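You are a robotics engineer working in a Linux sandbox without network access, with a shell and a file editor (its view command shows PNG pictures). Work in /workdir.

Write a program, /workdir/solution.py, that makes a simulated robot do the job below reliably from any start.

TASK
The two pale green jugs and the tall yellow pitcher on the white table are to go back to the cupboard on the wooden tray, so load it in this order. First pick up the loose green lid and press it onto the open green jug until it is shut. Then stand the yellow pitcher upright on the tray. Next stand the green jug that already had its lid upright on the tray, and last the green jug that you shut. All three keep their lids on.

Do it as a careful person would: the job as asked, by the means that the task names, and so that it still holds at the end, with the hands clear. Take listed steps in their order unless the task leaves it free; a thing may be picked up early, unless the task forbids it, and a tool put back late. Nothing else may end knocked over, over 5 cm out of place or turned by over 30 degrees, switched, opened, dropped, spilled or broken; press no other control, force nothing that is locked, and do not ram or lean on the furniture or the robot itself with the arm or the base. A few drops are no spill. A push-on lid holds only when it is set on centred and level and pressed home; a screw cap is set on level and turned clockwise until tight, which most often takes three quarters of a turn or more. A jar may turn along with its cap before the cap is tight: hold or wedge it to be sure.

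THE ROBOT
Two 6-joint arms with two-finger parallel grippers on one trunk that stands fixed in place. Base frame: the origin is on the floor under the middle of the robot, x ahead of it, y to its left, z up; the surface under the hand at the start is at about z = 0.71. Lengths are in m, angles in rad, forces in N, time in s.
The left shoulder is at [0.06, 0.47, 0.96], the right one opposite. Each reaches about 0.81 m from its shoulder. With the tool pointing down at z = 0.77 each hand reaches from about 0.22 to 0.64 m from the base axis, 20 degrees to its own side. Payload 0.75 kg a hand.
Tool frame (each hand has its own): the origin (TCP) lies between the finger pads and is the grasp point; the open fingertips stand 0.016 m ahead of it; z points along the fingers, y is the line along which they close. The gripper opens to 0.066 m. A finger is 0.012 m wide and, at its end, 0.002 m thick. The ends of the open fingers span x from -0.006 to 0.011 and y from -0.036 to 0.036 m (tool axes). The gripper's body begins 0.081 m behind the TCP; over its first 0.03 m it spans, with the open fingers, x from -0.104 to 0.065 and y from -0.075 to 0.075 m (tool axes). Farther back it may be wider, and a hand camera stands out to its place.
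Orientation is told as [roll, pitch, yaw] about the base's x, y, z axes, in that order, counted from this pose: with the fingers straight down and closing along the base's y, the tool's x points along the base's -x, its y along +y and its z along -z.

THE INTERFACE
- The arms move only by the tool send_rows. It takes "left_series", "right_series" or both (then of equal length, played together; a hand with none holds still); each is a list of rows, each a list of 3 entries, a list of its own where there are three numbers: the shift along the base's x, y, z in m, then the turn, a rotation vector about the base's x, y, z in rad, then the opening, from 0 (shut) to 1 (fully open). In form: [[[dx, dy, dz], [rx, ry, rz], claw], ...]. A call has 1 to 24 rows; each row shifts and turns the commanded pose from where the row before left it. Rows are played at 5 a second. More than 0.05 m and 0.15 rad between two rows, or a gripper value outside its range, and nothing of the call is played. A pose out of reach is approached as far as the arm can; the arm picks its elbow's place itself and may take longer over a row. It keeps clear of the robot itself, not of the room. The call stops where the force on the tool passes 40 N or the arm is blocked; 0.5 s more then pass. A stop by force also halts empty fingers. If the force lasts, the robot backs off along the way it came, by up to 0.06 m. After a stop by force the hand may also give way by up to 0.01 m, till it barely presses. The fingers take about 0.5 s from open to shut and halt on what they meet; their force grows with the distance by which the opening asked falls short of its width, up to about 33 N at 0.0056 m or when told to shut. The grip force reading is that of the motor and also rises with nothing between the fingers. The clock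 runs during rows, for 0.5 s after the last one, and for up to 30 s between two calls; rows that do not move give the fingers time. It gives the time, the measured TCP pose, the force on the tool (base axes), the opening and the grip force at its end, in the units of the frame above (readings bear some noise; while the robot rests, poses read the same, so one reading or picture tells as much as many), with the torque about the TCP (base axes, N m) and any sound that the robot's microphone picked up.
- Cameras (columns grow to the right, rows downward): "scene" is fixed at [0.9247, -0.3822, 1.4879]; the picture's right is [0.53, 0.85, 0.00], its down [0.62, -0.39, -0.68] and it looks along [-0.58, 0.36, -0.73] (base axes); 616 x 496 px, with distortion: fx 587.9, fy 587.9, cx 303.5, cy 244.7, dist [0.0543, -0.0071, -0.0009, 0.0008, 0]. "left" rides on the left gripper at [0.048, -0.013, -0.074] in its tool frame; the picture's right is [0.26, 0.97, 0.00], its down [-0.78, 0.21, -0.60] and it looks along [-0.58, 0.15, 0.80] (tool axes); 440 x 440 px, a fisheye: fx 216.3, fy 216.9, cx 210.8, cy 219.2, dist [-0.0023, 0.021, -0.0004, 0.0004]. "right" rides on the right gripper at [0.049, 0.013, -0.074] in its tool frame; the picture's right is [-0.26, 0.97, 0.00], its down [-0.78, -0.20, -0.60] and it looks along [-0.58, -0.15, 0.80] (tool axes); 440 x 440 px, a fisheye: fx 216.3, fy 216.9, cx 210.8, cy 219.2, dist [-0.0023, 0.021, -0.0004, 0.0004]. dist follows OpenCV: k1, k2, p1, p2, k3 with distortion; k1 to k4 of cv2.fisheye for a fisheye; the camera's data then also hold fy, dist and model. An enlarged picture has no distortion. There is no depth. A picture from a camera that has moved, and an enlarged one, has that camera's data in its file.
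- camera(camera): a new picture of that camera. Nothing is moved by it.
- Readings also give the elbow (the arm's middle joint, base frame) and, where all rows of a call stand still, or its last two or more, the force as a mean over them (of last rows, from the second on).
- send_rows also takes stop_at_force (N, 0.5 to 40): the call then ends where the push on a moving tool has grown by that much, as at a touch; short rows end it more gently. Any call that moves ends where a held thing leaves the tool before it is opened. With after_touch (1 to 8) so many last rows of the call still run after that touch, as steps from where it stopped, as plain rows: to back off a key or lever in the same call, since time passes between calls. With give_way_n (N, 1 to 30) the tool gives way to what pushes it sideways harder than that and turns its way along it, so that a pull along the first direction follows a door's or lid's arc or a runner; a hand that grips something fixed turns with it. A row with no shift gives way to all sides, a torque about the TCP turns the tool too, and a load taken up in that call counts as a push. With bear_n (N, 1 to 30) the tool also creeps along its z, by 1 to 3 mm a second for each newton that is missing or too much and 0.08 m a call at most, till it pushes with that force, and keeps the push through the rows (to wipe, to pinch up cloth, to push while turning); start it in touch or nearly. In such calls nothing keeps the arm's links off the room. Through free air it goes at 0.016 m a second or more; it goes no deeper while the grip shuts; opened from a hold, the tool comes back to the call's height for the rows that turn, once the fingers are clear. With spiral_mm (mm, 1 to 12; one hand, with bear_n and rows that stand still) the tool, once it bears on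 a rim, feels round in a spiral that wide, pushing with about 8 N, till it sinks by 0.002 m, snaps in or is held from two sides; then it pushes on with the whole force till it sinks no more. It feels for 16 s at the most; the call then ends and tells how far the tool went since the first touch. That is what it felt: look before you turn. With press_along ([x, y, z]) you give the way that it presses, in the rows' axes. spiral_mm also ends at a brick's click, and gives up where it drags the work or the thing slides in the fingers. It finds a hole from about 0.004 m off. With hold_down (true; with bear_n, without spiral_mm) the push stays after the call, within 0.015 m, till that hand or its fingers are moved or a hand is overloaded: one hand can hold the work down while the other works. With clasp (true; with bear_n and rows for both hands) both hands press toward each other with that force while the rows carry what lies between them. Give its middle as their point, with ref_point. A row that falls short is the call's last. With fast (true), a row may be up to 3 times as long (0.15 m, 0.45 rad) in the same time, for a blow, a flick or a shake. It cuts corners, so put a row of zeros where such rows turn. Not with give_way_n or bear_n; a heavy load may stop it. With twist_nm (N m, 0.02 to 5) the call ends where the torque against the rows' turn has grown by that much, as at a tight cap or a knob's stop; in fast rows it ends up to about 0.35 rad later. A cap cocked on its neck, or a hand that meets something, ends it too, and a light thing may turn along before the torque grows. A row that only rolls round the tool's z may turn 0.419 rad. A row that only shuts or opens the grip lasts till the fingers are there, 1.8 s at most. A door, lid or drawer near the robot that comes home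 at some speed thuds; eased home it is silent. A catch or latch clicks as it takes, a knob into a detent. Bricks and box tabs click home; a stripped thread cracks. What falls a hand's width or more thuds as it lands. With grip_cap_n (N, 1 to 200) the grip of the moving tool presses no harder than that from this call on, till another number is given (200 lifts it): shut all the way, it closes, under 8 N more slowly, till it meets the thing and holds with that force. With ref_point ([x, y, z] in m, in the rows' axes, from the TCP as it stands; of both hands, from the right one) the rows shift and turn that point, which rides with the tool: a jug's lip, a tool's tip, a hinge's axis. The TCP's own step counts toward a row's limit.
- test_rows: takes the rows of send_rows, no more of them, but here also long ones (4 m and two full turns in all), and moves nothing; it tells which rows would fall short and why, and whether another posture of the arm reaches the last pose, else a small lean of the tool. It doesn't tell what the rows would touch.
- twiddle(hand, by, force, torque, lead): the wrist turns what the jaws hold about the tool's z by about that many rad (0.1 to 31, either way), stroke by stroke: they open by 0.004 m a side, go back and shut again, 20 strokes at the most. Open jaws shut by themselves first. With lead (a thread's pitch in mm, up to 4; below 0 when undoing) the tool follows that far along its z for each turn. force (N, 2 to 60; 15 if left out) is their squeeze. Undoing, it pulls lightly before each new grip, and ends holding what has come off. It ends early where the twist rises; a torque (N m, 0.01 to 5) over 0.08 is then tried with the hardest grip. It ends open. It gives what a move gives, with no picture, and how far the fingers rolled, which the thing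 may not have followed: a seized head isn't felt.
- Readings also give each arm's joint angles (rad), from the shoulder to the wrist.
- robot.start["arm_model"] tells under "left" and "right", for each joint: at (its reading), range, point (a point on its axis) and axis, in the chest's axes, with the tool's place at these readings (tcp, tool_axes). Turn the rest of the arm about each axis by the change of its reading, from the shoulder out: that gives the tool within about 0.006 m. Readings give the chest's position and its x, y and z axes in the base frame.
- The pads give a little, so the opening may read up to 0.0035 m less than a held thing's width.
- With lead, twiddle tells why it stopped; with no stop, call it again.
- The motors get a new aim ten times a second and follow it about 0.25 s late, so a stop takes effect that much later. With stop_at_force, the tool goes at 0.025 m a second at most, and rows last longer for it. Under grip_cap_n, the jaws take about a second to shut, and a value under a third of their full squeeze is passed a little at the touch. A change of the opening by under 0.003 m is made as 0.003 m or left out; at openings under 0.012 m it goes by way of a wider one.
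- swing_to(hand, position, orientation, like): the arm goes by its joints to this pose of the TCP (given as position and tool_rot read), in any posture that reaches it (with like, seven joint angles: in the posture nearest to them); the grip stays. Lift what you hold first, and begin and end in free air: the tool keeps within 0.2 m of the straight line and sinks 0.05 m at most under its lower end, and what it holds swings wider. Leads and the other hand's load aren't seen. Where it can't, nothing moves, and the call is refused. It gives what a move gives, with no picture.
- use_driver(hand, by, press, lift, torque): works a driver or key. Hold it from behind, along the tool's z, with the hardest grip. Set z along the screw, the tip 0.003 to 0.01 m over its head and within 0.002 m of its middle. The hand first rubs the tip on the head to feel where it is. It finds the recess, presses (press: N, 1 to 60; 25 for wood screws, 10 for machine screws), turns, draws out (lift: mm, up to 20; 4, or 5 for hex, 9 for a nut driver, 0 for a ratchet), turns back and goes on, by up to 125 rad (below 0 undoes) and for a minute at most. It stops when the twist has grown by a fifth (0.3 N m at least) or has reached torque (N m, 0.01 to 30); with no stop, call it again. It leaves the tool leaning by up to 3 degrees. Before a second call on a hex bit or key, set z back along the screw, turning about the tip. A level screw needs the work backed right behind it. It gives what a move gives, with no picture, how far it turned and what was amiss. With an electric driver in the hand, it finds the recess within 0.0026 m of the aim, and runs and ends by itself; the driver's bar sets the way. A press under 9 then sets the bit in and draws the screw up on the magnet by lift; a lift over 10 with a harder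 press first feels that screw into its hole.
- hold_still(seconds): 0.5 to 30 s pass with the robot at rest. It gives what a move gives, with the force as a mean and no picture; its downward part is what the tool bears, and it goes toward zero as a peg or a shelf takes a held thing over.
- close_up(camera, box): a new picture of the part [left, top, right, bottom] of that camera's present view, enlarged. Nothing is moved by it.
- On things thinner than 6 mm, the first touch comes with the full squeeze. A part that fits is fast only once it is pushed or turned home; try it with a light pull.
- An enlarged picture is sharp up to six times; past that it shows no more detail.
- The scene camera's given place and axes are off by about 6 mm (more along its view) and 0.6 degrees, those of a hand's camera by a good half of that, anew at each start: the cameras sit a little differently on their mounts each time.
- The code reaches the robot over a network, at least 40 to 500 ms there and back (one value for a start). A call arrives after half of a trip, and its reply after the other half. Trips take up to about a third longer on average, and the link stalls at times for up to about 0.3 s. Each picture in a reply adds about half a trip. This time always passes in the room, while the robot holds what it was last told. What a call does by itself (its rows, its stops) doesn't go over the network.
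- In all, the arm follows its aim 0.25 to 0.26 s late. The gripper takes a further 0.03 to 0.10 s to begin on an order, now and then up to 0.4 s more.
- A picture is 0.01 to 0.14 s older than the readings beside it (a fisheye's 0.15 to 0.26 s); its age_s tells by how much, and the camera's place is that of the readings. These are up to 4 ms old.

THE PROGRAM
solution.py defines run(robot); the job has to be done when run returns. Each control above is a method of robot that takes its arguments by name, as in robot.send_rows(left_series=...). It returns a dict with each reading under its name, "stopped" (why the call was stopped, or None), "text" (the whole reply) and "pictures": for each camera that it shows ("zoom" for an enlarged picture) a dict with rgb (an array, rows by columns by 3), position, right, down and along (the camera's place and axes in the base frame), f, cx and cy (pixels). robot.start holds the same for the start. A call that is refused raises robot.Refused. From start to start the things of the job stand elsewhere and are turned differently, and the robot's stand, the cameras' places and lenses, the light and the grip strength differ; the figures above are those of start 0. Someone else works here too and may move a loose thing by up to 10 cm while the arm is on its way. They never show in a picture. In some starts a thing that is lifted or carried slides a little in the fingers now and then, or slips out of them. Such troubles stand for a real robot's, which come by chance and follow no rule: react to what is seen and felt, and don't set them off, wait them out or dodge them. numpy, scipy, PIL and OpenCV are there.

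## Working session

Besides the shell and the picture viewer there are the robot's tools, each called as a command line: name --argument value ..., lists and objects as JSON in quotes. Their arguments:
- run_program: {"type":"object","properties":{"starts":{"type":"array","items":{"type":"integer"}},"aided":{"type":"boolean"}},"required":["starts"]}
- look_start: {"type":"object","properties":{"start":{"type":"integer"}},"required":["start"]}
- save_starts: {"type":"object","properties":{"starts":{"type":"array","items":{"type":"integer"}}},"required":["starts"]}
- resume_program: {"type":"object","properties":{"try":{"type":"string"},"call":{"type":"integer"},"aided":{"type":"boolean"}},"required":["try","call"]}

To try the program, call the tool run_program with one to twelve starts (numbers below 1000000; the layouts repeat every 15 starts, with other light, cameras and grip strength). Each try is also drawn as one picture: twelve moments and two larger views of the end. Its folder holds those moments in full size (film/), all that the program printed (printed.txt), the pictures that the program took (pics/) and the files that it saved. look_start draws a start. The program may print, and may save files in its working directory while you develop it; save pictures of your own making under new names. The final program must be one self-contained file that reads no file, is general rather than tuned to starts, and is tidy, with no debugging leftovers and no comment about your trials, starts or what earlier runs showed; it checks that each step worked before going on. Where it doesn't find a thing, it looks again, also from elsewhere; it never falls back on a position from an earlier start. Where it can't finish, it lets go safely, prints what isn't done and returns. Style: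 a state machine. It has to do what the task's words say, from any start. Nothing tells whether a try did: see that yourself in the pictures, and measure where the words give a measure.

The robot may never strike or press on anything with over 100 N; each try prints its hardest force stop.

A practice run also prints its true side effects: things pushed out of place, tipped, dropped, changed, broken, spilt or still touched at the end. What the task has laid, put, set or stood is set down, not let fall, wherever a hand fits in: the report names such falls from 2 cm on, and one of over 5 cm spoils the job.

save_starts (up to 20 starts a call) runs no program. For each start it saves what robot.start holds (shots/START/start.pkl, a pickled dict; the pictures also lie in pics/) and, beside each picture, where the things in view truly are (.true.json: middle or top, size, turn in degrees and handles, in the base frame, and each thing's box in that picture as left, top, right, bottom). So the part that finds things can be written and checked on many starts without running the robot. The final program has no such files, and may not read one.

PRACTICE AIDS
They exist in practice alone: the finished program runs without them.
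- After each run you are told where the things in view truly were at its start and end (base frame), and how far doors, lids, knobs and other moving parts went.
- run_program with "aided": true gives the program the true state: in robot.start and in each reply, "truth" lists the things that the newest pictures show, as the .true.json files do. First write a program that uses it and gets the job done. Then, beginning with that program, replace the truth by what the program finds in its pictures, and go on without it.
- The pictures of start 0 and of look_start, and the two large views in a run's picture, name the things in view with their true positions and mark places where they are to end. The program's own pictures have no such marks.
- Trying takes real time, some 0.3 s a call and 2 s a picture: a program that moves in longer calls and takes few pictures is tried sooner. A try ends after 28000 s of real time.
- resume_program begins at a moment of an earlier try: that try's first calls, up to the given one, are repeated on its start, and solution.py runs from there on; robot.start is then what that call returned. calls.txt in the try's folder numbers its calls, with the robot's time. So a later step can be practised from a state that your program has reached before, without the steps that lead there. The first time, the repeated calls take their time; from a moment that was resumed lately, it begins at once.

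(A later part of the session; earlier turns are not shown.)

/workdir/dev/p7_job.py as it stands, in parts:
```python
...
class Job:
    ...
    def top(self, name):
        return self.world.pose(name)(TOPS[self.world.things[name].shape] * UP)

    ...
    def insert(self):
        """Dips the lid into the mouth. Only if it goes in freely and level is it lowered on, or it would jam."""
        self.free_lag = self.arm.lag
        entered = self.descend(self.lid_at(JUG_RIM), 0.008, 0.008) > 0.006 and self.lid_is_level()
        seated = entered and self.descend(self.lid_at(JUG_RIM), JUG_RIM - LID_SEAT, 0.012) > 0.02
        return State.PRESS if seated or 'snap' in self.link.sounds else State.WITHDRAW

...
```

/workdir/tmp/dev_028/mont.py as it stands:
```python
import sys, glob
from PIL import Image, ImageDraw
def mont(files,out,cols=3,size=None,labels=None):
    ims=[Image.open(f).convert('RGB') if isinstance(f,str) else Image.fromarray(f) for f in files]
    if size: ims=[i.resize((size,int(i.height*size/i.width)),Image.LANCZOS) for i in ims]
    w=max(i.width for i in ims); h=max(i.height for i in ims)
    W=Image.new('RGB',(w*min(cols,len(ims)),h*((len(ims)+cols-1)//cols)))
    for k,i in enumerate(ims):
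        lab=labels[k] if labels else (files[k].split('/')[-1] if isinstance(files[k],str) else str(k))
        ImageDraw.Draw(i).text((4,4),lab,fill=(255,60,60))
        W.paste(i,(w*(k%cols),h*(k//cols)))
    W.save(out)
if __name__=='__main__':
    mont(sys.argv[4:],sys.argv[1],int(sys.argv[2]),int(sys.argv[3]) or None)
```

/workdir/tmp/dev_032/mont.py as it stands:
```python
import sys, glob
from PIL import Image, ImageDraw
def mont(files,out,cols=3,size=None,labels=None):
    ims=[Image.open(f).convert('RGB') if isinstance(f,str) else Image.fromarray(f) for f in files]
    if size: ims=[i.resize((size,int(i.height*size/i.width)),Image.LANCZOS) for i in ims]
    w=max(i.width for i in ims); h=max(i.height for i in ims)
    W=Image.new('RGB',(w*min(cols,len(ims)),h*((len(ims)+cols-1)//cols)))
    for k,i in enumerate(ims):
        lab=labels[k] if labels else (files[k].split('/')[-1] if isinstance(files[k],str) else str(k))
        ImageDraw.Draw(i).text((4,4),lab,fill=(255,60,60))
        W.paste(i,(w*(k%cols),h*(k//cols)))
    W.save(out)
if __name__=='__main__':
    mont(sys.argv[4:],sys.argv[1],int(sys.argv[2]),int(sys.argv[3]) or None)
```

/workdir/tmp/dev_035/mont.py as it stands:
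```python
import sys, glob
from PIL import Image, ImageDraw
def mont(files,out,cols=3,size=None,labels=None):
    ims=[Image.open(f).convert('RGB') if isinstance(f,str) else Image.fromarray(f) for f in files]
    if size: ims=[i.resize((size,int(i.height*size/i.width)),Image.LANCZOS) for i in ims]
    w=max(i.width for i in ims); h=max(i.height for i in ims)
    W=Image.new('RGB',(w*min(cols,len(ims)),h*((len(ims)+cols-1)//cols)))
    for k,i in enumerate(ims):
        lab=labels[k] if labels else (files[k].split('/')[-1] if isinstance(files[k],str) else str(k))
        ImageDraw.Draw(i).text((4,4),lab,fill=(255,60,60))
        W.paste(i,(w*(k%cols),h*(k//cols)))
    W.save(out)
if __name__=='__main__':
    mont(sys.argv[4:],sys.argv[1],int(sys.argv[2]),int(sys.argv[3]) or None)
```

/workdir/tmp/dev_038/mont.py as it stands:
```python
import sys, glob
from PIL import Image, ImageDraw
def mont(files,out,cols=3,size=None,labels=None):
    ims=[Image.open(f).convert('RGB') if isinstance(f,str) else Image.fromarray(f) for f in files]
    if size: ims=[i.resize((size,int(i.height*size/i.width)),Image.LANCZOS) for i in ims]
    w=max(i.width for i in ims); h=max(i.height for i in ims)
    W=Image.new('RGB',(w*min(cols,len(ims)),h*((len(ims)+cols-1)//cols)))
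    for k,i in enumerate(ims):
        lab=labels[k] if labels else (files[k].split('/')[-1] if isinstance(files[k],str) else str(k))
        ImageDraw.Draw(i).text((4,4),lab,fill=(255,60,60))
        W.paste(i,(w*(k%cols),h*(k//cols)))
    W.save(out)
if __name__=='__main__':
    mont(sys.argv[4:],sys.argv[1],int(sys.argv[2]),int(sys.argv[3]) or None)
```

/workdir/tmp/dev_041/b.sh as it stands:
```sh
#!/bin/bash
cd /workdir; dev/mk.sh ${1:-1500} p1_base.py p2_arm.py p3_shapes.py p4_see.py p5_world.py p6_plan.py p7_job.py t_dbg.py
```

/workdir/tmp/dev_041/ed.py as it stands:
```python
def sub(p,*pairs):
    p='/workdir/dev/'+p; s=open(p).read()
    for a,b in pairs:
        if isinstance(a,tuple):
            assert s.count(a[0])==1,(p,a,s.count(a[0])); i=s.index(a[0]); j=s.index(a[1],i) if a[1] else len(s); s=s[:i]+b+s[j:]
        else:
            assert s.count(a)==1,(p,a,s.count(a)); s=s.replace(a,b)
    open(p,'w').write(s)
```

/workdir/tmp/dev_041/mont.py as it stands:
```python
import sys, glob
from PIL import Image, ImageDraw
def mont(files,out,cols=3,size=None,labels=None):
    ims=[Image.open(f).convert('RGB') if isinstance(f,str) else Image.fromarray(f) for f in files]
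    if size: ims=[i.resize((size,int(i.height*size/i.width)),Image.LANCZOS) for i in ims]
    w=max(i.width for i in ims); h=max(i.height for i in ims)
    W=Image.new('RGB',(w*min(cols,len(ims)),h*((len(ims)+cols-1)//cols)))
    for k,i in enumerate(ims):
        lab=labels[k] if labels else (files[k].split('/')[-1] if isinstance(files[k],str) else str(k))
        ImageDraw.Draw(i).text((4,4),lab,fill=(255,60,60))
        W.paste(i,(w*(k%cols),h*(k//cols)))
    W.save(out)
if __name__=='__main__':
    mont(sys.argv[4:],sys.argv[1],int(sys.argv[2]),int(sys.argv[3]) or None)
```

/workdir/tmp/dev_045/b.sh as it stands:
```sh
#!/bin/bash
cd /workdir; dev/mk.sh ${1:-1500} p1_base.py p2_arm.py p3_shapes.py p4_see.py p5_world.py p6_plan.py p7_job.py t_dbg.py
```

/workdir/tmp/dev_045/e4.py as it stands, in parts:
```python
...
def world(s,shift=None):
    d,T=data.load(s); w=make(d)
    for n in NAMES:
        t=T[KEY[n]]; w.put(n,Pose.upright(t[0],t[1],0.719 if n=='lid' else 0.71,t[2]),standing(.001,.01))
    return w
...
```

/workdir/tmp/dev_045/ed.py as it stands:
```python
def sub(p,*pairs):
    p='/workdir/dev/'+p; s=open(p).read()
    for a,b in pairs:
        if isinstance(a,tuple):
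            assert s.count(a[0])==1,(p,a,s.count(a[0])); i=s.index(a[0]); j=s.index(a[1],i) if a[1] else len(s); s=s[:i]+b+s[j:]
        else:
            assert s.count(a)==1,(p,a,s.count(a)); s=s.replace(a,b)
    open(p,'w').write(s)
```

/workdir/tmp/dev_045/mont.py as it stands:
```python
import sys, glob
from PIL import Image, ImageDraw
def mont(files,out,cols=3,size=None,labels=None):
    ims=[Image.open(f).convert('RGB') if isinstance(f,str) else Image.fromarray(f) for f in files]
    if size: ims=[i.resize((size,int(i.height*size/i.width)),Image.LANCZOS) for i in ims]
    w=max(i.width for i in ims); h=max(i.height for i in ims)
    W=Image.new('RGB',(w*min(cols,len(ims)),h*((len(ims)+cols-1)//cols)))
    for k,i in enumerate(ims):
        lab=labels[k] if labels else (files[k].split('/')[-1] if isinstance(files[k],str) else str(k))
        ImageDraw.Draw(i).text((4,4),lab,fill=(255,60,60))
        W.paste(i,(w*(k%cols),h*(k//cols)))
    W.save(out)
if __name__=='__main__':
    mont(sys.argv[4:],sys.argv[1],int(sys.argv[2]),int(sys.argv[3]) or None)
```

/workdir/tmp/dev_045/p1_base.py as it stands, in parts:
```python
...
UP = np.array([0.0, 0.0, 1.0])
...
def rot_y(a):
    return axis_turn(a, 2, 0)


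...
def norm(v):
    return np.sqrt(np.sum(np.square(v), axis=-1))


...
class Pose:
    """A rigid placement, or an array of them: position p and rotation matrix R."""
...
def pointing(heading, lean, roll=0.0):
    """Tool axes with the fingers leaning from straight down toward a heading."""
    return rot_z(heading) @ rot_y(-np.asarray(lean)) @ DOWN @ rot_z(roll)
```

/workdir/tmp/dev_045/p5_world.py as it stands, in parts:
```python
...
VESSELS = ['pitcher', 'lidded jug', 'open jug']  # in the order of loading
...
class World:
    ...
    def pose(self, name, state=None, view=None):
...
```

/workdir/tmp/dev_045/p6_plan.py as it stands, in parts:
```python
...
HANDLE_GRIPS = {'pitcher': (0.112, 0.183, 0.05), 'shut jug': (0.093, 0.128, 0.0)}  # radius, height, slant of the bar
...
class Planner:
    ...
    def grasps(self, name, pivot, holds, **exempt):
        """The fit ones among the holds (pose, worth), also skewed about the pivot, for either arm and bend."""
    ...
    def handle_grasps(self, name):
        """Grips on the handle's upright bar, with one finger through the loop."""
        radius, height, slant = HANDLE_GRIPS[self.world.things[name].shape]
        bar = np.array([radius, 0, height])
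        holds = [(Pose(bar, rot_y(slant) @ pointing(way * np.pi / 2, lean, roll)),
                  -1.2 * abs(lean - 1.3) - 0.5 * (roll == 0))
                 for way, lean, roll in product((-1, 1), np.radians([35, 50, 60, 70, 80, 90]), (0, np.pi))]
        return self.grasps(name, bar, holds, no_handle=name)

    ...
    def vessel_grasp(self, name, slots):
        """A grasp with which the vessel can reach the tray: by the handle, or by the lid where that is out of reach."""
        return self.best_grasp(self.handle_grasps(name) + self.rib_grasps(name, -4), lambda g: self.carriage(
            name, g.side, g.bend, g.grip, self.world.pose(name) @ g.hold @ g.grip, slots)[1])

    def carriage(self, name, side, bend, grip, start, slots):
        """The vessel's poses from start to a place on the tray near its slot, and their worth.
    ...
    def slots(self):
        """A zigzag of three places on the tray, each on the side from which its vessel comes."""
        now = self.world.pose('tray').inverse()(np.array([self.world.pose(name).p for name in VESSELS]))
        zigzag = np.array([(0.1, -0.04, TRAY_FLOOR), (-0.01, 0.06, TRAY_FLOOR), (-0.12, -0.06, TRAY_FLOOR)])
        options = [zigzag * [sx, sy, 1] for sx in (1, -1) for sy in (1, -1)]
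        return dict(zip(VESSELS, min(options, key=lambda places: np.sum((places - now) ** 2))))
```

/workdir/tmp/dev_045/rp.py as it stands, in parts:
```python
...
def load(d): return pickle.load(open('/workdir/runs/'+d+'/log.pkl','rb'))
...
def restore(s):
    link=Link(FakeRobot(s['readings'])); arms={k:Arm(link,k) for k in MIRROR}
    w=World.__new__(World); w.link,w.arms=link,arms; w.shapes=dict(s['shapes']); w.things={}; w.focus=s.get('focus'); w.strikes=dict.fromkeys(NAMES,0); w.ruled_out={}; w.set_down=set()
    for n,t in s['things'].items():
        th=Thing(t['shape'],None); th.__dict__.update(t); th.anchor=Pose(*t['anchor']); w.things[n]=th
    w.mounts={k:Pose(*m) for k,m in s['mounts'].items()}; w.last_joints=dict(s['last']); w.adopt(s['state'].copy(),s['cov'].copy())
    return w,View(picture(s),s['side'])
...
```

run_program --starts '[58305,685788,898689,223309,192610,352745,792589,700725,474610,155300,24477,202809]'

```text
start 58305: the program ran to its end; ended at 365 s after 249 calls; force stops 0; side effects: none; picture: runs/058_start58305/film.png
truly, at the start (base frame, m): jug middle [0.38, -0.235, 0.797], turned -90.0 degrees; pitcher middle [0.589, -0.225, 0.826], turned -90.0 degrees; tray top [0.49, -0.005, 0.719], turned 0.0 degrees; jug middle [0.35, 0.243, 0.797], turned 164.0 degrees; jug lid middle [0.344, 0.224, 0.882], turned 164.0 degrees; pitcher lid middle [0.61, -0.225, 0.938], turned -90.0 degrees; jug lid middle [0.43, -0.005, 0.745], turned -90.0 degrees; wooden tray middle [0.49, -0.005, 0.741], turned 0.0 degrees
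truly, at the end (base frame, m): jug middle [0.354, -0.072, 0.806], turned -59.0 degrees; pitcher middle [0.592, -0.044, 0.835], turned -80.0 degrees; tray top [0.49, -0.005, 0.719], turned 0.0 degrees; jug middle [0.486, 0.066, 0.806], turned 110.0 degrees

start 685788: the program ran to its end; ended at 345 s after 250 calls; force stops 0; side effects: none; picture: runs/058_start685788/film.png
truly, at the start (base frame, m): jug middle [0.43, -0.272, 0.797], turned -90.0 degrees; pitcher middle [0.639, -0.262, 0.826], turned -90.0 degrees; tray top [0.54, -0.042, 0.719], turned 0.0 degrees; jug middle [0.391, 0.214, 0.797], turned -105.0 degrees; jug lid middle [0.41, 0.209, 0.882], turned -105.0 degrees; jug lid middle [0.48, -0.042, 0.745], turned -90.0 degrees; pitcher lid middle [0.66, -0.262, 0.938], turned -90.0 degrees; wooden tray middle [0.54, -0.042, 0.741], turned 0.0 degrees
truly, at the end (base frame, m): jug middle [0.404, -0.108, 0.806], turned -75.0 degrees; pitcher middle [0.62, -0.085, 0.835], turned -77.0 degrees; tray top [0.54, -0.042, 0.719], turned 0.0 degrees; jug middle [0.503, 0.025, 0.806], turned -103.0 degrees

start 898689: the program ran to its end; ended at 386 s after 262 calls; force stops 0; side effects: none; picture: runs/058_start898689/film.png
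truly, at the start (base frame, m): jug middle [0.431, -0.394, 0.797], turned -90.0 degrees; pitcher middle [0.639, -0.384, 0.826], turned -90.0 degrees; tray top [0.54, -0.164, 0.719], turned 0.0 degrees; jug middle [0.393, 0.135, 0.797], turned -132.0 degrees; jug lid middle [0.407, 0.122, 0.882], turned -132.0 degrees; pitcher lid middle [0.66, -0.384, 0.938], turned -90.0 degrees; jug lid middle [0.48, -0.164, 0.745], turned -90.0 degrees; wooden tray middle [0.54, -0.164, 0.741], turned 0.0 degrees
truly, at the end (base frame, m): jug middle [0.404, -0.227, 0.806], turned -75.0 degrees; pitcher middle [0.645, -0.207, 0.835], turned -76.0 degrees; tray top [0.54, -0.164, 0.719], turned 0.0 degrees; jug middle [0.503, -0.104, 0.806], turned -93.0 degrees; jug lid middle [0.423, -0.222, 0.891], turned -63.0 degrees

start 223309: the program ran to its end; ended at 391 s after 250 calls; force stops 0; side effects: none; picture: runs/058_start223309/film.png
truly, at the start (base frame, m): jug middle [0.43, -0.328, 0.797], turned -90.0 degrees; pitcher middle [0.639, -0.318, 0.826], turned -90.0 degrees; tray top [0.54, -0.098, 0.719], turned 0.0 degrees; jug middle [0.402, 0.233, 0.797], turned -67.0 degrees; jug lid middle [0.42, 0.241, 0.882], turned -67.0 degrees; jug lid middle [0.48, -0.098, 0.745], turned -90.0 degrees; wooden tray middle [0.54, -0.098, 0.741], turned 0.0 degrees; pitcher lid middle [0.66, -0.318, 0.938], turned -90.0 degrees
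truly, at the end (base frame, m): jug middle [0.404, -0.16, 0.806], turned -75.0 degrees; pitcher middle [0.62, -0.141, 0.835], turned -76.0 degrees; tray top [0.54, -0.098, 0.719], turned 0.0 degrees; jug middle [0.503, -0.034, 0.806], turned -97.0 degrees

start 192610: the program ran to its end; ended at 355 s after 246 calls; force stops 0; side effects: none; picture: runs/058_start192610/film.png
truly, at the start (base frame, m): jug middle [0.43, -0.303, 0.797], turned -90.0 degrees; pitcher middle [0.639, -0.293, 0.826], turned -90.0 degrees; tray top [0.54, -0.073, 0.719], turned 0.0 degrees; jug middle [0.386, 0.224, 0.797], turned -46.0 degrees; jug lid middle [0.4, 0.238, 0.882], turned -46.0 degrees; jug lid middle [0.48, -0.073, 0.745], turned -90.0 degrees; wooden tray middle [0.54, -0.073, 0.741], turned 0.0 degrees; pitcher lid middle [0.66, -0.293, 0.938], turned -90.0 degrees
truly, at the end (base frame, m): jug middle [0.405, -0.137, 0.806], turned -75.0 degrees; pitcher middle [0.641, -0.119, 0.835], turned -76.0 degrees; tray top [0.54, -0.073, 0.719], turned 0.0 degrees; jug middle [0.529, 0.002, 0.806], turned -152.0 degrees

start 352745: the program ran to its end; ended at 440 s after 247 calls; force stops 0; side effects: none; picture: runs/058_start352745/film.png
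truly, at the start (base frame, m): jug middle [0.431, -0.39, 0.797], turned -90.0 degrees; pitcher middle [0.639, -0.38, 0.826], turned -90.0 degrees; tray top [0.54, -0.16, 0.719], turned 0.0 degrees; jug middle [0.422, 0.143, 0.797], turned 143.0 degrees; jug lid middle [0.41, 0.127, 0.882], turned 143.0 degrees; jug lid middle [0.48, -0.16, 0.745], turned -90.0 degrees; wooden tray middle [0.54, -0.16, 0.741], turned 0.0 degrees; pitcher lid middle [0.66, -0.38, 0.938], turned -90.0 degrees
truly, at the end (base frame, m): jug middle [0.403, -0.223, 0.806], turned -76.0 degrees; pitcher middle [0.62, -0.204, 0.835], turned -75.0 degrees; jug middle [0.529, -0.084, 0.806], turned 136.0 degrees; jug lid middle [0.422, -0.219, 0.891], turned -61.0 degrees

start 792589: the program ran to its end; ended at 360 s after 253 calls; force stops 0; side effects: none; picture: runs/058_start792589/film.png
truly, at the start (base frame, m): jug middle [0.43, -0.328, 0.797], turned -90.0 degrees; pitcher middle [0.639, -0.318, 0.826], turned -90.0 degrees; tray top [0.54, -0.098, 0.719], turned 0.0 degrees; jug middle [0.402, 0.233, 0.797], turned -67.0 degrees; jug lid middle [0.42, 0.241, 0.882], turned -67.0 degrees; jug lid middle [0.48, -0.098, 0.745], turned -90.0 degrees; pitcher lid middle [0.66, -0.318, 0.938], turned -90.0 degrees; wooden tray middle [0.54, -0.098, 0.741], turned 0.0 degrees
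truly, at the end (base frame, m): jug middle [0.404, -0.167, 0.806], turned -61.0 degrees; pitcher middle [0.62, -0.143, 0.835], turned -74.0 degrees; tray top [0.54, -0.098, 0.719], turned 0.0 degrees; jug middle [0.501, -0.036, 0.806], turned -97.0 degrees

start 700725: the program ran to its end; ended at 349 s after 243 calls; force stops 0; side effects: none; picture: runs/058_start700725/film.png
truly, at the start (base frame, m): jug middle [0.381, -0.235, 0.797], turned -90.0 degrees; pitcher middle [0.589, -0.225, 0.826], turned -90.0 degrees; tray top [0.49, -0.005, 0.719], turned 0.0 degrees; jug middle [0.349, 0.243, 0.797], turned 164.0 degrees; jug lid middle [0.344, 0.224, 0.882], turned 164.0 degrees; pitcher lid middle [0.61, -0.225, 0.938], turned -90.0 degrees; jug lid middle [0.43, -0.005, 0.745], turned -90.0 degrees; wooden tray middle [0.49, -0.005, 0.741], turned 0.0 degrees
truly, at the end (base frame, m): jug middle [0.356, -0.072, 0.806], turned -58.0 degrees; pitcher middle [0.589, -0.048, 0.835], turned -77.0 degrees; tray top [0.49, -0.005, 0.719], turned 0.0 degrees; jug middle [0.45, 0.065, 0.806], turned -129.0 degrees

start 474610: the program ran to its end; ended at 493 s after 283 calls; force stops 0; side effects: none; picture: runs/058_start474610/film.png
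truly, at the start (base frame, m): jug middle [0.43, -0.303, 0.797], turned -90.0 degrees; pitcher middle [0.639, -0.293, 0.826], turned -90.0 degrees; tray top [0.54, -0.073, 0.719], turned 0.0 degrees; jug middle [0.386, 0.224, 0.797], turned -46.0 degrees; jug lid middle [0.4, 0.238, 0.882], turned -46.0 degrees; pitcher lid middle [0.66, -0.293, 0.938], turned -90.0 degrees; jug lid middle [0.48, -0.073, 0.745], turned -90.0 degrees; wooden tray middle [0.54, -0.073, 0.741], turned 0.0 degrees
truly, at the end (base frame, m): jug middle [0.404, -0.138, 0.806], turned -60.0 degrees; pitcher middle [0.643, -0.116, 0.835], turned -76.0 degrees; tray top [0.54, -0.073, 0.719], turned 0.0 degrees; jug middle [0.523, -0.013, 0.806], turned -93.0 degrees
take: the lidded jug is not in the fingers

start 155300: the program ran to its end; ended at 352 s after 243 calls; force stops 0; side effects: none; picture: runs/058_start155300/film.png
truly, at the start (base frame, m): jug middle [0.43, -0.39, 0.797], turned -90.0 degrees; pitcher middle [0.639, -0.38, 0.826], turned -90.0 degrees; tray top [0.54, -0.16, 0.719], turned 0.0 degrees; jug middle [0.422, 0.142, 0.797], turned 143.0 degrees; jug lid middle [0.41, 0.127, 0.882], turned 143.0 degrees; pitcher lid middle [0.66, -0.38, 0.938], turned -90.0 degrees; jug lid middle [0.48, -0.16, 0.745], turned -90.0 degrees; wooden tray middle [0.54, -0.16, 0.741], turned 0.0 degrees
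truly, at the end (base frame, m): jug middle [0.405, -0.225, 0.806], turned -74.0 degrees; pitcher middle [0.628, -0.212, 0.835], turned -50.0 degrees; tray top [0.54, -0.16, 0.719], turned 0.0 degrees; jug middle [0.535, -0.084, 0.806], turned 131.0 degrees; jug lid middle [0.423, -0.219, 0.891], turned -62.0 degrees

start 24477: the program ran to its end; ended at 451 s after 267 calls; force stops 0; side effects: none; picture: runs/058_start24477/film.png
truly, at the start (base frame, m): jug middle [0.43, -0.333, 0.797], turned -90.0 degrees; pitcher middle [0.639, -0.323, 0.826], turned -90.0 degrees; tray top [0.54, -0.103, 0.719], turned 0.0 degrees; jug middle [0.414, 0.158, 0.797], turned 8.0 degrees; jug lid middle [0.411, 0.177, 0.882], turned 8.0 degrees; jug lid middle [0.48, -0.103, 0.745], turned -90.0 degrees; pitcher lid middle [0.66, -0.323, 0.938], turned -90.0 degrees; wooden tray middle [0.54, -0.103, 0.741], turned 0.0 degrees
truly, at the end (base frame, m): jug middle [0.406, -0.167, 0.806], turned -74.0 degrees; pitcher middle [0.623, -0.144, 0.835], turned -75.0 degrees; tray top [0.54, -0.103, 0.719], turned 0.0 degrees; jug middle [0.507, -0.036, 0.806], turned -98.0 degrees

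start 202809: the program ran to its end; ended at 379 s after 263 calls; force stops 0; side effects: none; picture: runs/058_start202809/film.png
truly, at the start (base frame, m): jug middle [0.43, -0.394, 0.797], turned -90.0 degrees; pitcher middle [0.639, -0.384, 0.826], turned -90.0 degrees; tray top [0.54, -0.164, 0.719], turned 0.0 degrees; jug middle [0.393, 0.135, 0.797], turned -132.0 degrees; jug lid middle [0.407, 0.122, 0.882], turned -132.0 degrees; pitcher lid middle [0.66, -0.384, 0.938], turned -90.0 degrees; jug lid middle [0.48, -0.164, 0.745], turned -90.0 degrees
truly, at the end (base frame, m): jug middle [0.412, -0.233, 0.806], turned -62.0 degrees; pitcher middle [0.64, -0.205, 0.835], turned -78.0 degrees; tray top [0.54, -0.164, 0.719], turned 0.0 degrees; jug middle [0.501, -0.103, 0.806], turned -91.0 degrees; jug lid middle [0.429, -0.224, 0.891], turned -47.0 degrees
```

```bash
cd /workdir; python - <<'E'
import glob,sys
sys.path.insert(0,'dev')
from mont import mont
fs=[];ls=[]
for d in sorted(glob.glob('runs/057_*')+glob.glob('runs/058_*')):
    f=sorted(glob.glob(d+'/pics/*_scene.png'))[-1]; fs.append(f); ls.append(d[5:])
mont(fs,'tmp/m.png',6,330,ls)
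E
ls runs/058_start474610/pics/*.png | sed 's/.*\///' | sed -n 52,100p | tr '\n' ' '
```

```text
128_right.png 130_scene.png 131_zoom.png 132_right.png 150_scene.png 151_zoom.png 152_right.png 158_scene.png 159_right.png 165_scene.png 166_zoom.png 167_left.png 171_scene.png 172_zoom.png 173_left.png 180_scene.png 181_zoom.png 182_left.png 186_scene.png 187_zoom.png 188_zoom.png 189_zoom.png 190_zoom.png 192_scene.png 193_left.png 197_scene.png 198_zoom.png 199_left.png 201_scene.png 202_zoom.png 203_left.png 208_scene.png 209_zoom.png 210_left.png 215_scene.png 216_zoom.png 217_left.png 222_scene.png 223_zoom.png 224_left.png 226_scene.png 227_zoom.png 228_left.png 243_scene.png 244_zoom.png 245_left.png 253_scene.png 254_right.png 256_scene.png 
```

View /workdir/tmp/m.png

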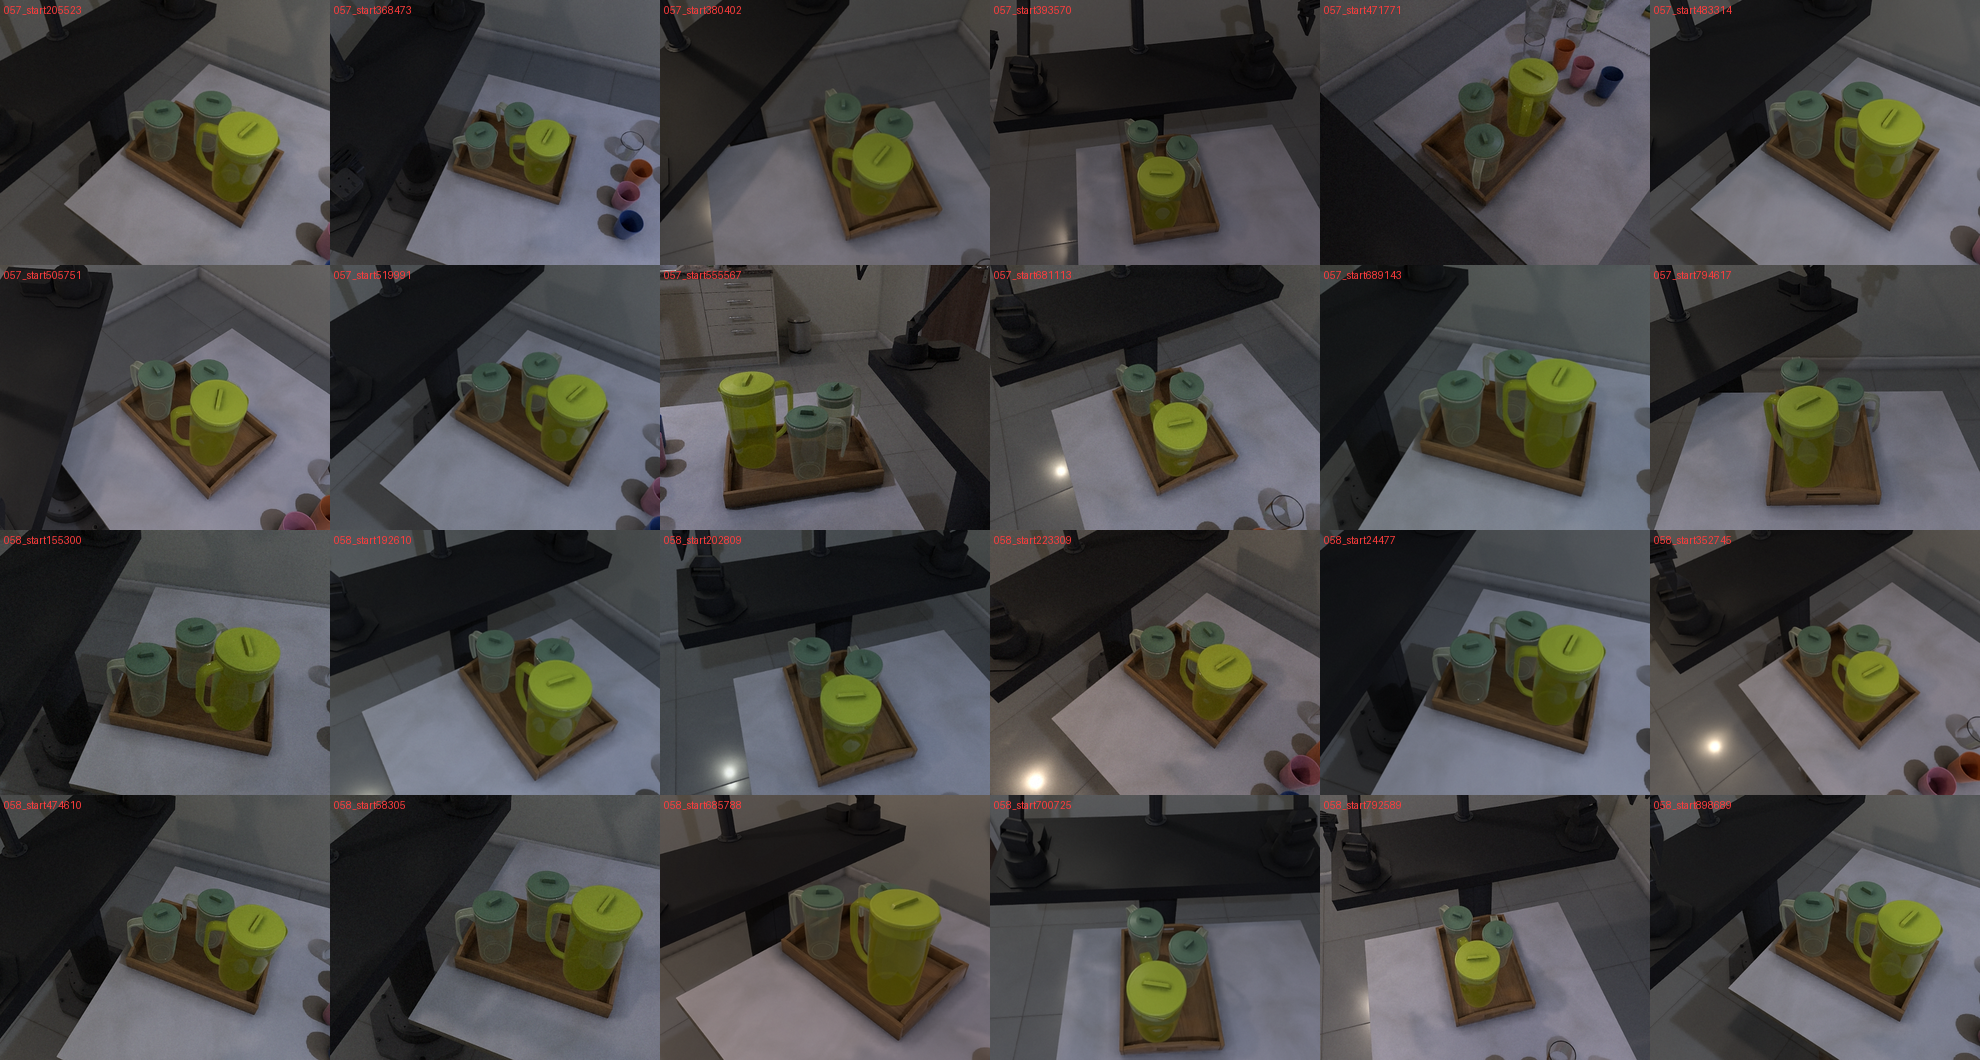

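```bash
cd /workdir; P=runs/058_start474610/pics; python dev/mont.py tmp/m.png 4 460 $P/158_scene.png $P/159_right.png $P/166_zoom.png $P/167_left.png $P/171_scene.png $P/172_zoom.png $P/173_left.png $P/180_scene.png $P/181_zoom.png $P/182_left.png $P/209_zoom.png $P/210_left.png; sed -n 135,166p runs/058_start474610/calls.txt | tr '\n' ';'
```

```text
135 219.7 s send_rows;136 220.0 s camera;137 221.5 s camera;138 229.8 s send_rows;139 231.8 s send_rows;140 236.6 s send_rows;141 238.8 s send_rows;142 239.1 s camera;143 240.6 s close_up;144 241.8 s camera;145 244.9 s send_rows;146 246.8 s send_rows;147 249.6 s send_rows;148 249.9 s camera;149 251.2 s close_up;150 252.3 s camera;151 255.7 s send_rows;152 257.7 s send_rows;153 259.1 s send_rows;154 261.7 s send_rows;155 266.0 s send_rows;156 266.2 s camera;157 268.4 s close_up;158 269.4 s camera;159 272.8 s send_rows;160 277.6 s send_rows;161 279.6 s send_rows;162 279.9 s camera;163 281.2 s close_up;164 282.2 s close_up;165 283.0 s close_up;166 283.8 s close_up;
```

View /workdir/tmp/m.png

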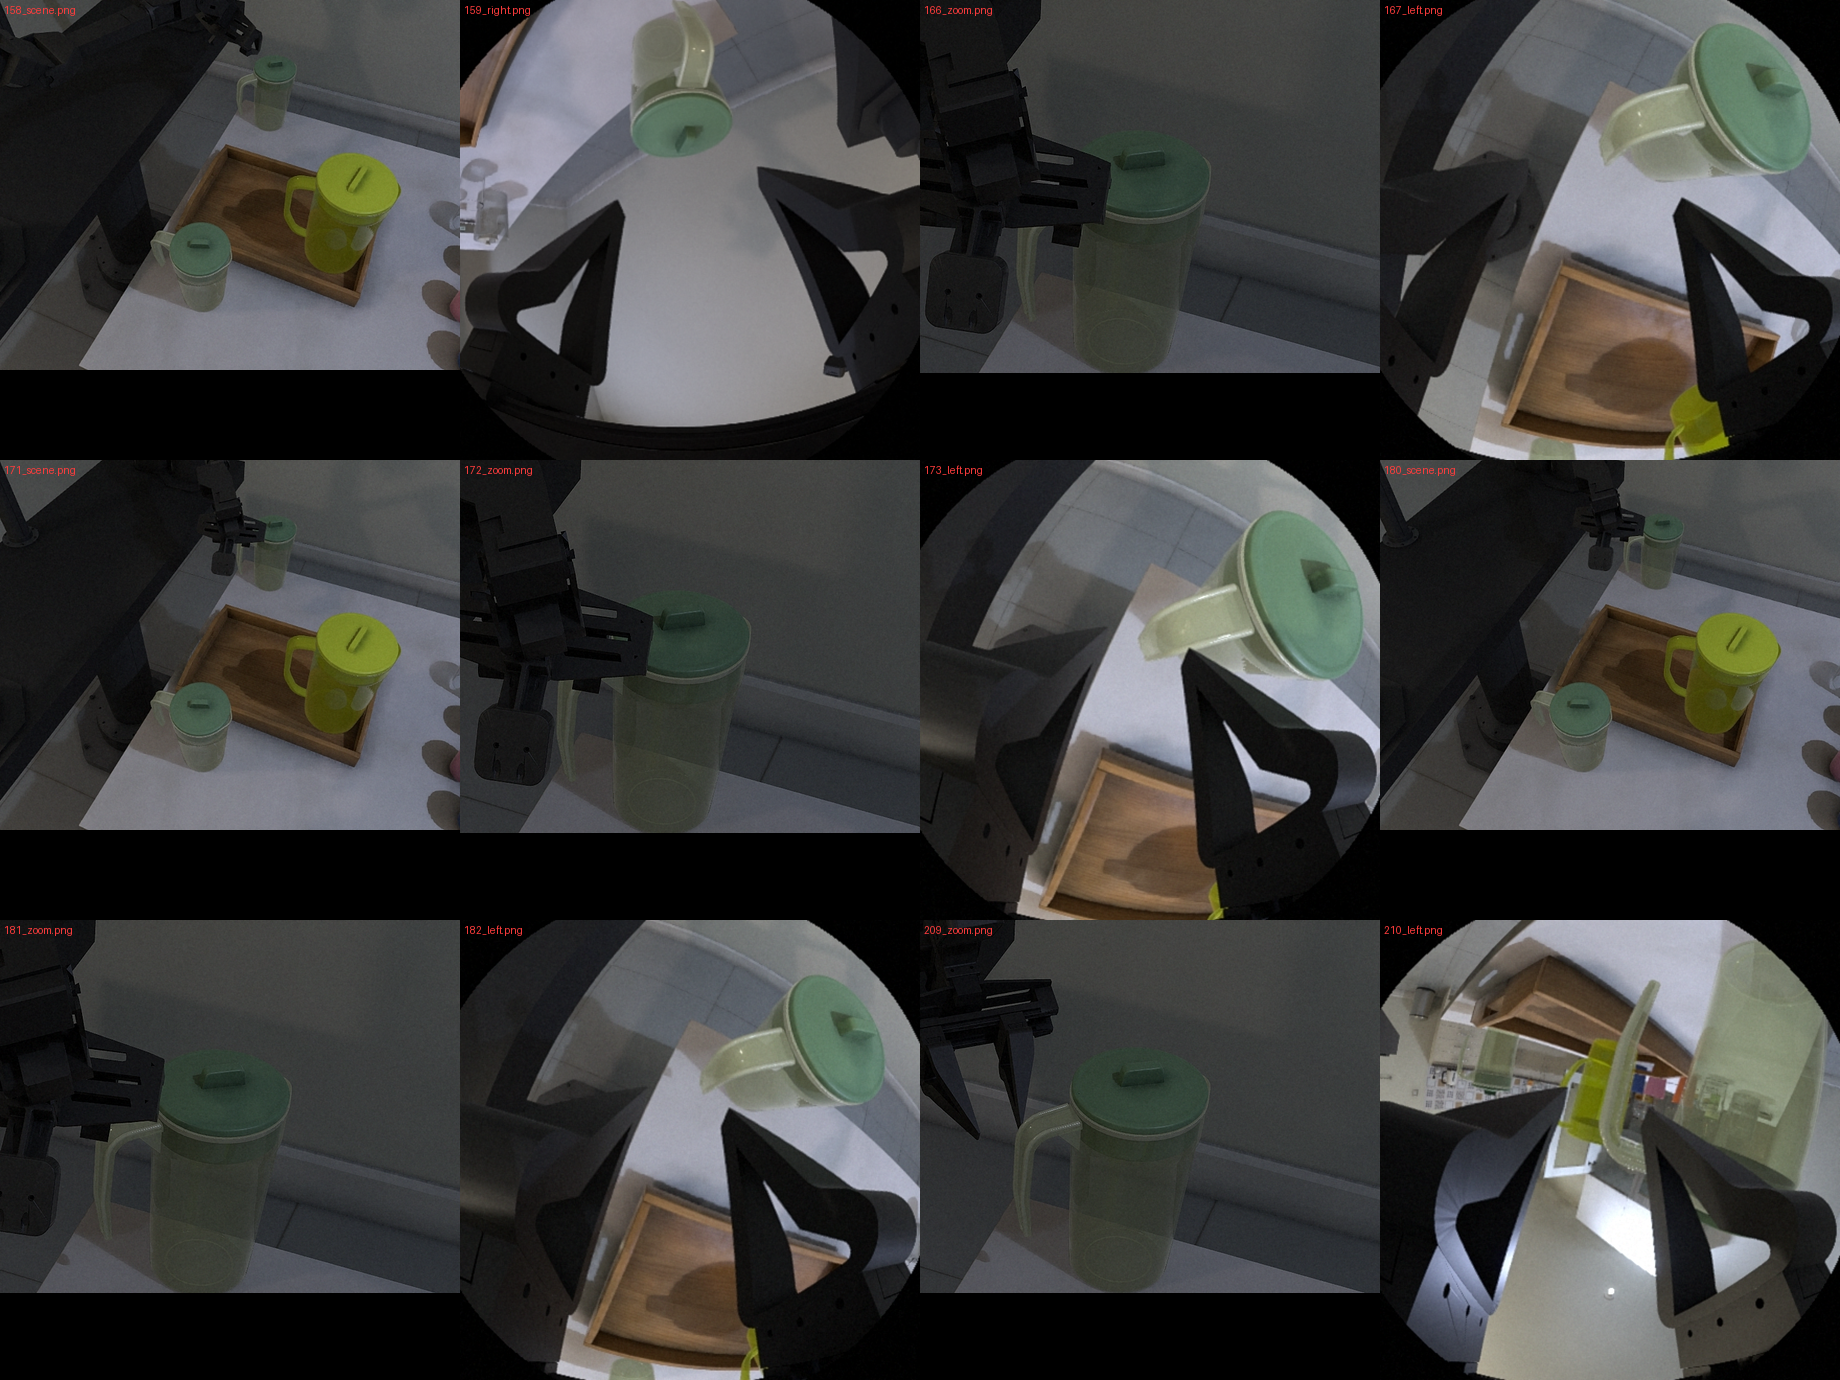

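```bash
cd /workdir; python - <<'E'
import glob,re,collections
C=collections.defaultdict(list)
for f in sorted(glob.glob('runs/0[1-5]*/log.txt')):
    L=open(f).read().splitlines(); g=None
    for i,l in enumerate(L):
        if l.startswith('   grasp'): g=l.split()
        if l.startswith('TAKE') and g and 'handle' in g:
            name=l[5:l.index(' call')]
            nxt=next((x for x in L[i+1:] if x[:1].isupper()),'')
            obs=next((x for x in L[i+1:] if x.startswith('CARRY')),'')
            C[(name=='pitcher',g[4],g[5])].append((f[5:-8],nxt.split()[0] if nxt else '',nxt.split()[-1] if nxt else ''))
for k in sorted(C): print(k,len(C[k]),collections.Counter(x[1] for x in C[k]),[x[0]+':'+x[2] for x in C[k]][:8] if int(k[1])<60 else '')
E
```

```text
(False, '35', 'U') 6 Counter({'LIFT': 6}) ['016_start10:0.0081', '018_start100:0.0079', '019_start2005:0.0080', '021_start4000:0.0080', '026_start3010:0.0081', '037_start5005:0.0080']
(False, '50', 'U') 8 Counter({'LIFT': 8}) ['014_start0:0.0080', '019_start2010:0.0080', '020_start3000:0.0080', '021_start4005:0.0080', '022_start3002:0.0078', '024_start870015:0.0080', '030_start3000:0.0078', '032_start3015:0.0080']
(False, '60', 'U') 2 Counter({'LIFT': 2}) 
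(False, '70', 'U') 22 Counter({'LIFT': 21, 'RECOVER': 1}) 
(False, '70', 'd') 54 Counter({'LIFT': 53, 'RECOVER': 1}) 
(False, '80', 'U') 98 Counter({'LIFT': 97, 'RECOVER': 1}) 
(False, '80', 'd') 51 Counter({'LIFT': 47, 'RECOVER': 4}) 
(True, '60', 'U') 12 Counter({'LIFT': 12}) 
(True, '70', 'U') 71 Counter({'LIFT': 70, 'RECOVER': 1}) 
(True, '80', 'U') 19 Counter({'LIFT': 17, 'RECOVER': 2}) 
(True, '80', 'd') 26 Counter({'LIFT': 26}) 
```

```bash
cd /workdir; cat > dev/hg.py <<'E'
from rp import *
import glob
from multiprocessing import Pool
old=Planner.handle_grasps
def new(self,name):
    radius, height, slant = HANDLE_GRIPS[self.world.things[name].shape]
    bar = Pose([radius, 0, height], rot_y(slant))
    holds = [(bar @ Pose(-0.07 * max(1.1 - lean, 0) * UP, pointing(way * np.pi / 2, lean, roll)),
              -1.2 * abs(lean - 1.3) - 0.5 * (roll == 0))
             for way, lean, roll in product((-1, 1), np.radians([35, 50, 60, 70, 80, 90]), (0, np.pi))]
    return self.grasps(name, bar.p, holds, no_handle=name)
def one(d):
    S,T=load(d); out=[]; done=set()
    for s in S:
        n=s.get('focus')
        if s['step']=='reach' and n in VESSELS and n not in done:
            done.add(n); o=[]
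            for f in (old,new):
                Planner.handle_grasps=f
                w,v=restore(s); p=Planner(w); sl=p.slots(); sl={k:x for k,x in sl.items() if VESSELS.index(k)>=VESSELS.index(n)}
                try:
                    g=p.vessel_grasp(n,sl); val=p.carriage(n,g.side,g.bend,g.grip,w.pose(n)@g.hold@g.grip,sl)[1]
                    o.append('%s%+d l%.0f%s s%.0f %s v%.1f/%.1f'%(g.side[0],g.bend,np.degrees(np.arccos(-g.hold.R[2,2])),'U' if g.hold.R[2,0]>0 else 'd',np.degrees((g.hold@g.grip).yaw),'rib' if norm(g.hold.p[:2])<.05 else 'h',g.value,val))
                except Setback as e: o.append(str(e))
            if o[0]!=o[1] or 'l35' in o[0] or 'l50' in o[0]: out.append('%s L%d %s: %s -> %s'%(d,int(d.split('start')[1])%15,n,*o))
    return '\n'.join(out)
ds=['037_start5005','026_start3010','030_start3000','032_start3015','024_start870015','022_start3002','021_start4000','021_start4005','053_start803790']+sorted(x.split('/')[-2] for x in glob.glob('/workdir/runs/038*/log.pkl'))
with Pool(2) as p:
    for r in p.imap(one,ds):
        if r: print(r,flush=True)
E
cd dev; time python hg.py; cd ..; for r in 037_start5005 026_start3010 030_start3000 032_start3015; do grep -A8 "^TAKE lidded" runs/$r/log.txt | cut -c1-140; done
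```

```text
037_start5005 L10 lidded jug: l+1 l35U s-23 h v-2.3/0.1 -> l+1 l35U s-32 h v-2.2/0.2
026_start3010 L10 lidded jug: l+1 l35U s-32 h v-2.3/0.2 -> l+1 l35U s-32 h v-2.2/0.2
030_start3000 L0 lidded jug: l+1 l50U s23 h v-1.6/0.4 -> l+1 l50U s23 h v-1.4/0.4
032_start3015 L0 lidded jug: l-1 l70d s-32 h v-2.0/0.4 -> l+1 l50U s23 h v-1.7/0.3
024_start870015 L0 lidded jug: l+1 l50U s23 h v-1.8/0.2 -> l+1 l50U s23 h v-1.6/0.3
021_start4000 L10 lidded jug: l+1 l35U s-32 h v-2.3/0.2 -> l+1 l35U s-32 h v-2.2/0.2
021_start4005 L0 lidded jug: l+1 l50U s23 h v-1.7/0.3 -> l+1 l50U s23 h v-1.5/0.4
053_start803790 L0 lidded jug: l-1 l70d s-32 h v-2.0/0.4 -> l+1 l50U s23 h v-1.7/0.3
038_start271516 L1 pitcher: r+1 l60U s0 h v-1.2/-0.1 -> r+1 l60U s0 h v-1.5/-0.1
038_start6011 L11 lidded jug: l+1 l35d s0 rib v-3.5/0.1 -> l+1 l35d s0 rib v-3.5/0.1
038_start6026 L11 lidded jug: l+1 l35d s0 rib v-3.5/0.2 -> l+1 l35d s0 rib v-3.5/0.2
TAKE lidded jug call 139 t 203 w 0.0661
  o059 scene 0.7s +P(-4.2 -2.1 -0) +T(-5.9 -0.9 -0) +J(-3.0 -2.6 -1) +O(-4.0 0.2 1)
  o060 scene 0.6s -P -T +J(-3.0 -2.5 -1) -O
  o061 left 0.9s -P -T +J(-3.0 -2.5 -1) -O
LIFT lidded jug call 152 t 224 w 0.0080
  o062 scene 0.4s +P(-4.1 -2.3 -1) +T(-6.0 -1.0 -0) +J(1.2 -9.4 z5.0 t4.5/5.0 1) +O(-4.1 -0.1 1)
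  o063 scene 0.3s -P -T +J(1.0 -8.8 z2.1 t4.4/5.0 -0) -O
  o064 left 0.4s -P -T +J(-0.9 -7.3 z-0.2 t4.5/5.0 -0) -O
CARRY lidded jug call 156 t 225 w 0.0080
TAKE lidded jug call 256 t 352 w 0.0660
  o093 scene 0.8s +T(-4.9 -2.9 -1) +J(-0.9 -3.3 -0) +O(-3.4 -2.8 2) +P(-3.0 -3.5 -0)
  o094 scene 0.8s -T +J(-0.8 -3.1 -1) -O -P
  o095 left 1.0s -T +J(-0.7 -3.2 -1) -O -P
LIFT lidded jug call 267 t 370 w 0.0081
  o096 scene 0.4s +T(-4.9 -3.3 -0) +J(-0.6 -11.6 z0.8 t6.1/8.0 -2) +O(-3.3 -2.9 2) +P(-3.0 -3.7 -0)
  o097 scene 0.3s -T +J(1.0 -14.5 z1.4 t7.5/8.0 -3) -O -P
  o098 left 0.5s -T +J(1.0 -14.5 z0.0 t8.0/8.0 -2) -O -P
CARRY lidded jug call 271 t 371 w 0.0081
TAKE lidded jug call 156 t 221 w 0.0660
  o069 scene 1.0s +T(-3.4 8.0 0) +O(2.4 7.2 -0) +P(-0.3 8.6 0) +J(-3.2 5.2 -0)
  o070 scene 0.9s -T -O -P +J(-3.1 5.3 0)
  o071 left 1.0s -T -O -P +J(-2.9 5.3 0)
LIFT lidded jug call 165 t 237 w 0.0078
  o072 scene 0.5s +T(-3.3 8.0 0) +O(2.5 7.1 -0) +P(-0.2 8.5 0) +J(0.7 7.2 z-0.3 t2.6/3.0 2)
  o073 scene 0.3s -T -O -P +J(1.3 7.5 z-0.1 t2.7/3.0 1)
  o074 left 0.3s -T -O -P +J(0.1 7.5 z-0.0 t2.6/3.0 1)
CARRY lidded jug call 169 t 238 w 0.0078
TAKE lidded jug call 143 t 195 w 0.0659
  o056 scene 1.0s +P(3.3 4.9 -0) +T(1.8 4.9 -0) +J(3.7 3.5 -0) +O(4.6 5.6 1)
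  o057 scene 0.8s -P -T +J(3.9 3.6 0) -O
  o058 left 1.3s -P -T +J(4.0 3.7 0) -O
LIFT lidded jug call 152 t 212 w 0.0080
  o059 scene 0.4s +P(3.3 4.8 -0) +T(1.7 4.8 -0) +J(11.4 6.0 z0.5 t5.2/5.0 0) +O(4.6 5.5 1)
  o060 scene 0.3s -P -T +J(11.6 6.2 z0.2 t5.2/5.0 0) -O
  o061 left 0.3s -P -T -J(11.0 6.0 z0.5 t5.2/5.0 0) -O
CARRY lidded jug call 156 t 213 w 0.0080
real	2m2.304s
user	3m21.331s
sys	0m31.403s
```

```bash
cd /workdir; python - <<'E'
import sys
sys.path.insert(0,'dev')
from ed import sub
sub('p6_plan.py',('''        """Grips on the handle's upright bar, with one finger through the loop."""
        radius, height, slant = HANDLE_GRIPS[self.world.things[name].shape]
        bar = np.array([radius, 0, height])
        holds = [(Pose(bar, rot_y(slant) @ pointing(way * np.pi / 2, lean, roll)),
''','''        """Grips on the handle's upright bar, with one finger through the loop; steep ones lower, to clear its top."""
        radius, height, slant = HANDLE_GRIPS[self.world.things[name].shape]
        bar = Pose([radius, 0, height], rot_y(slant))
        holds = [(bar @ Pose(-0.07 * max(1.05 - lean, 0) * UP, pointing(way * np.pi / 2, lean, roll)),
'''),("return self.grasps(name, bar, holds, no_handle=name)","return self.grasps(name, bar.p, holds, no_handle=name)"))
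E
dev/b.sh
```

```text
built
```

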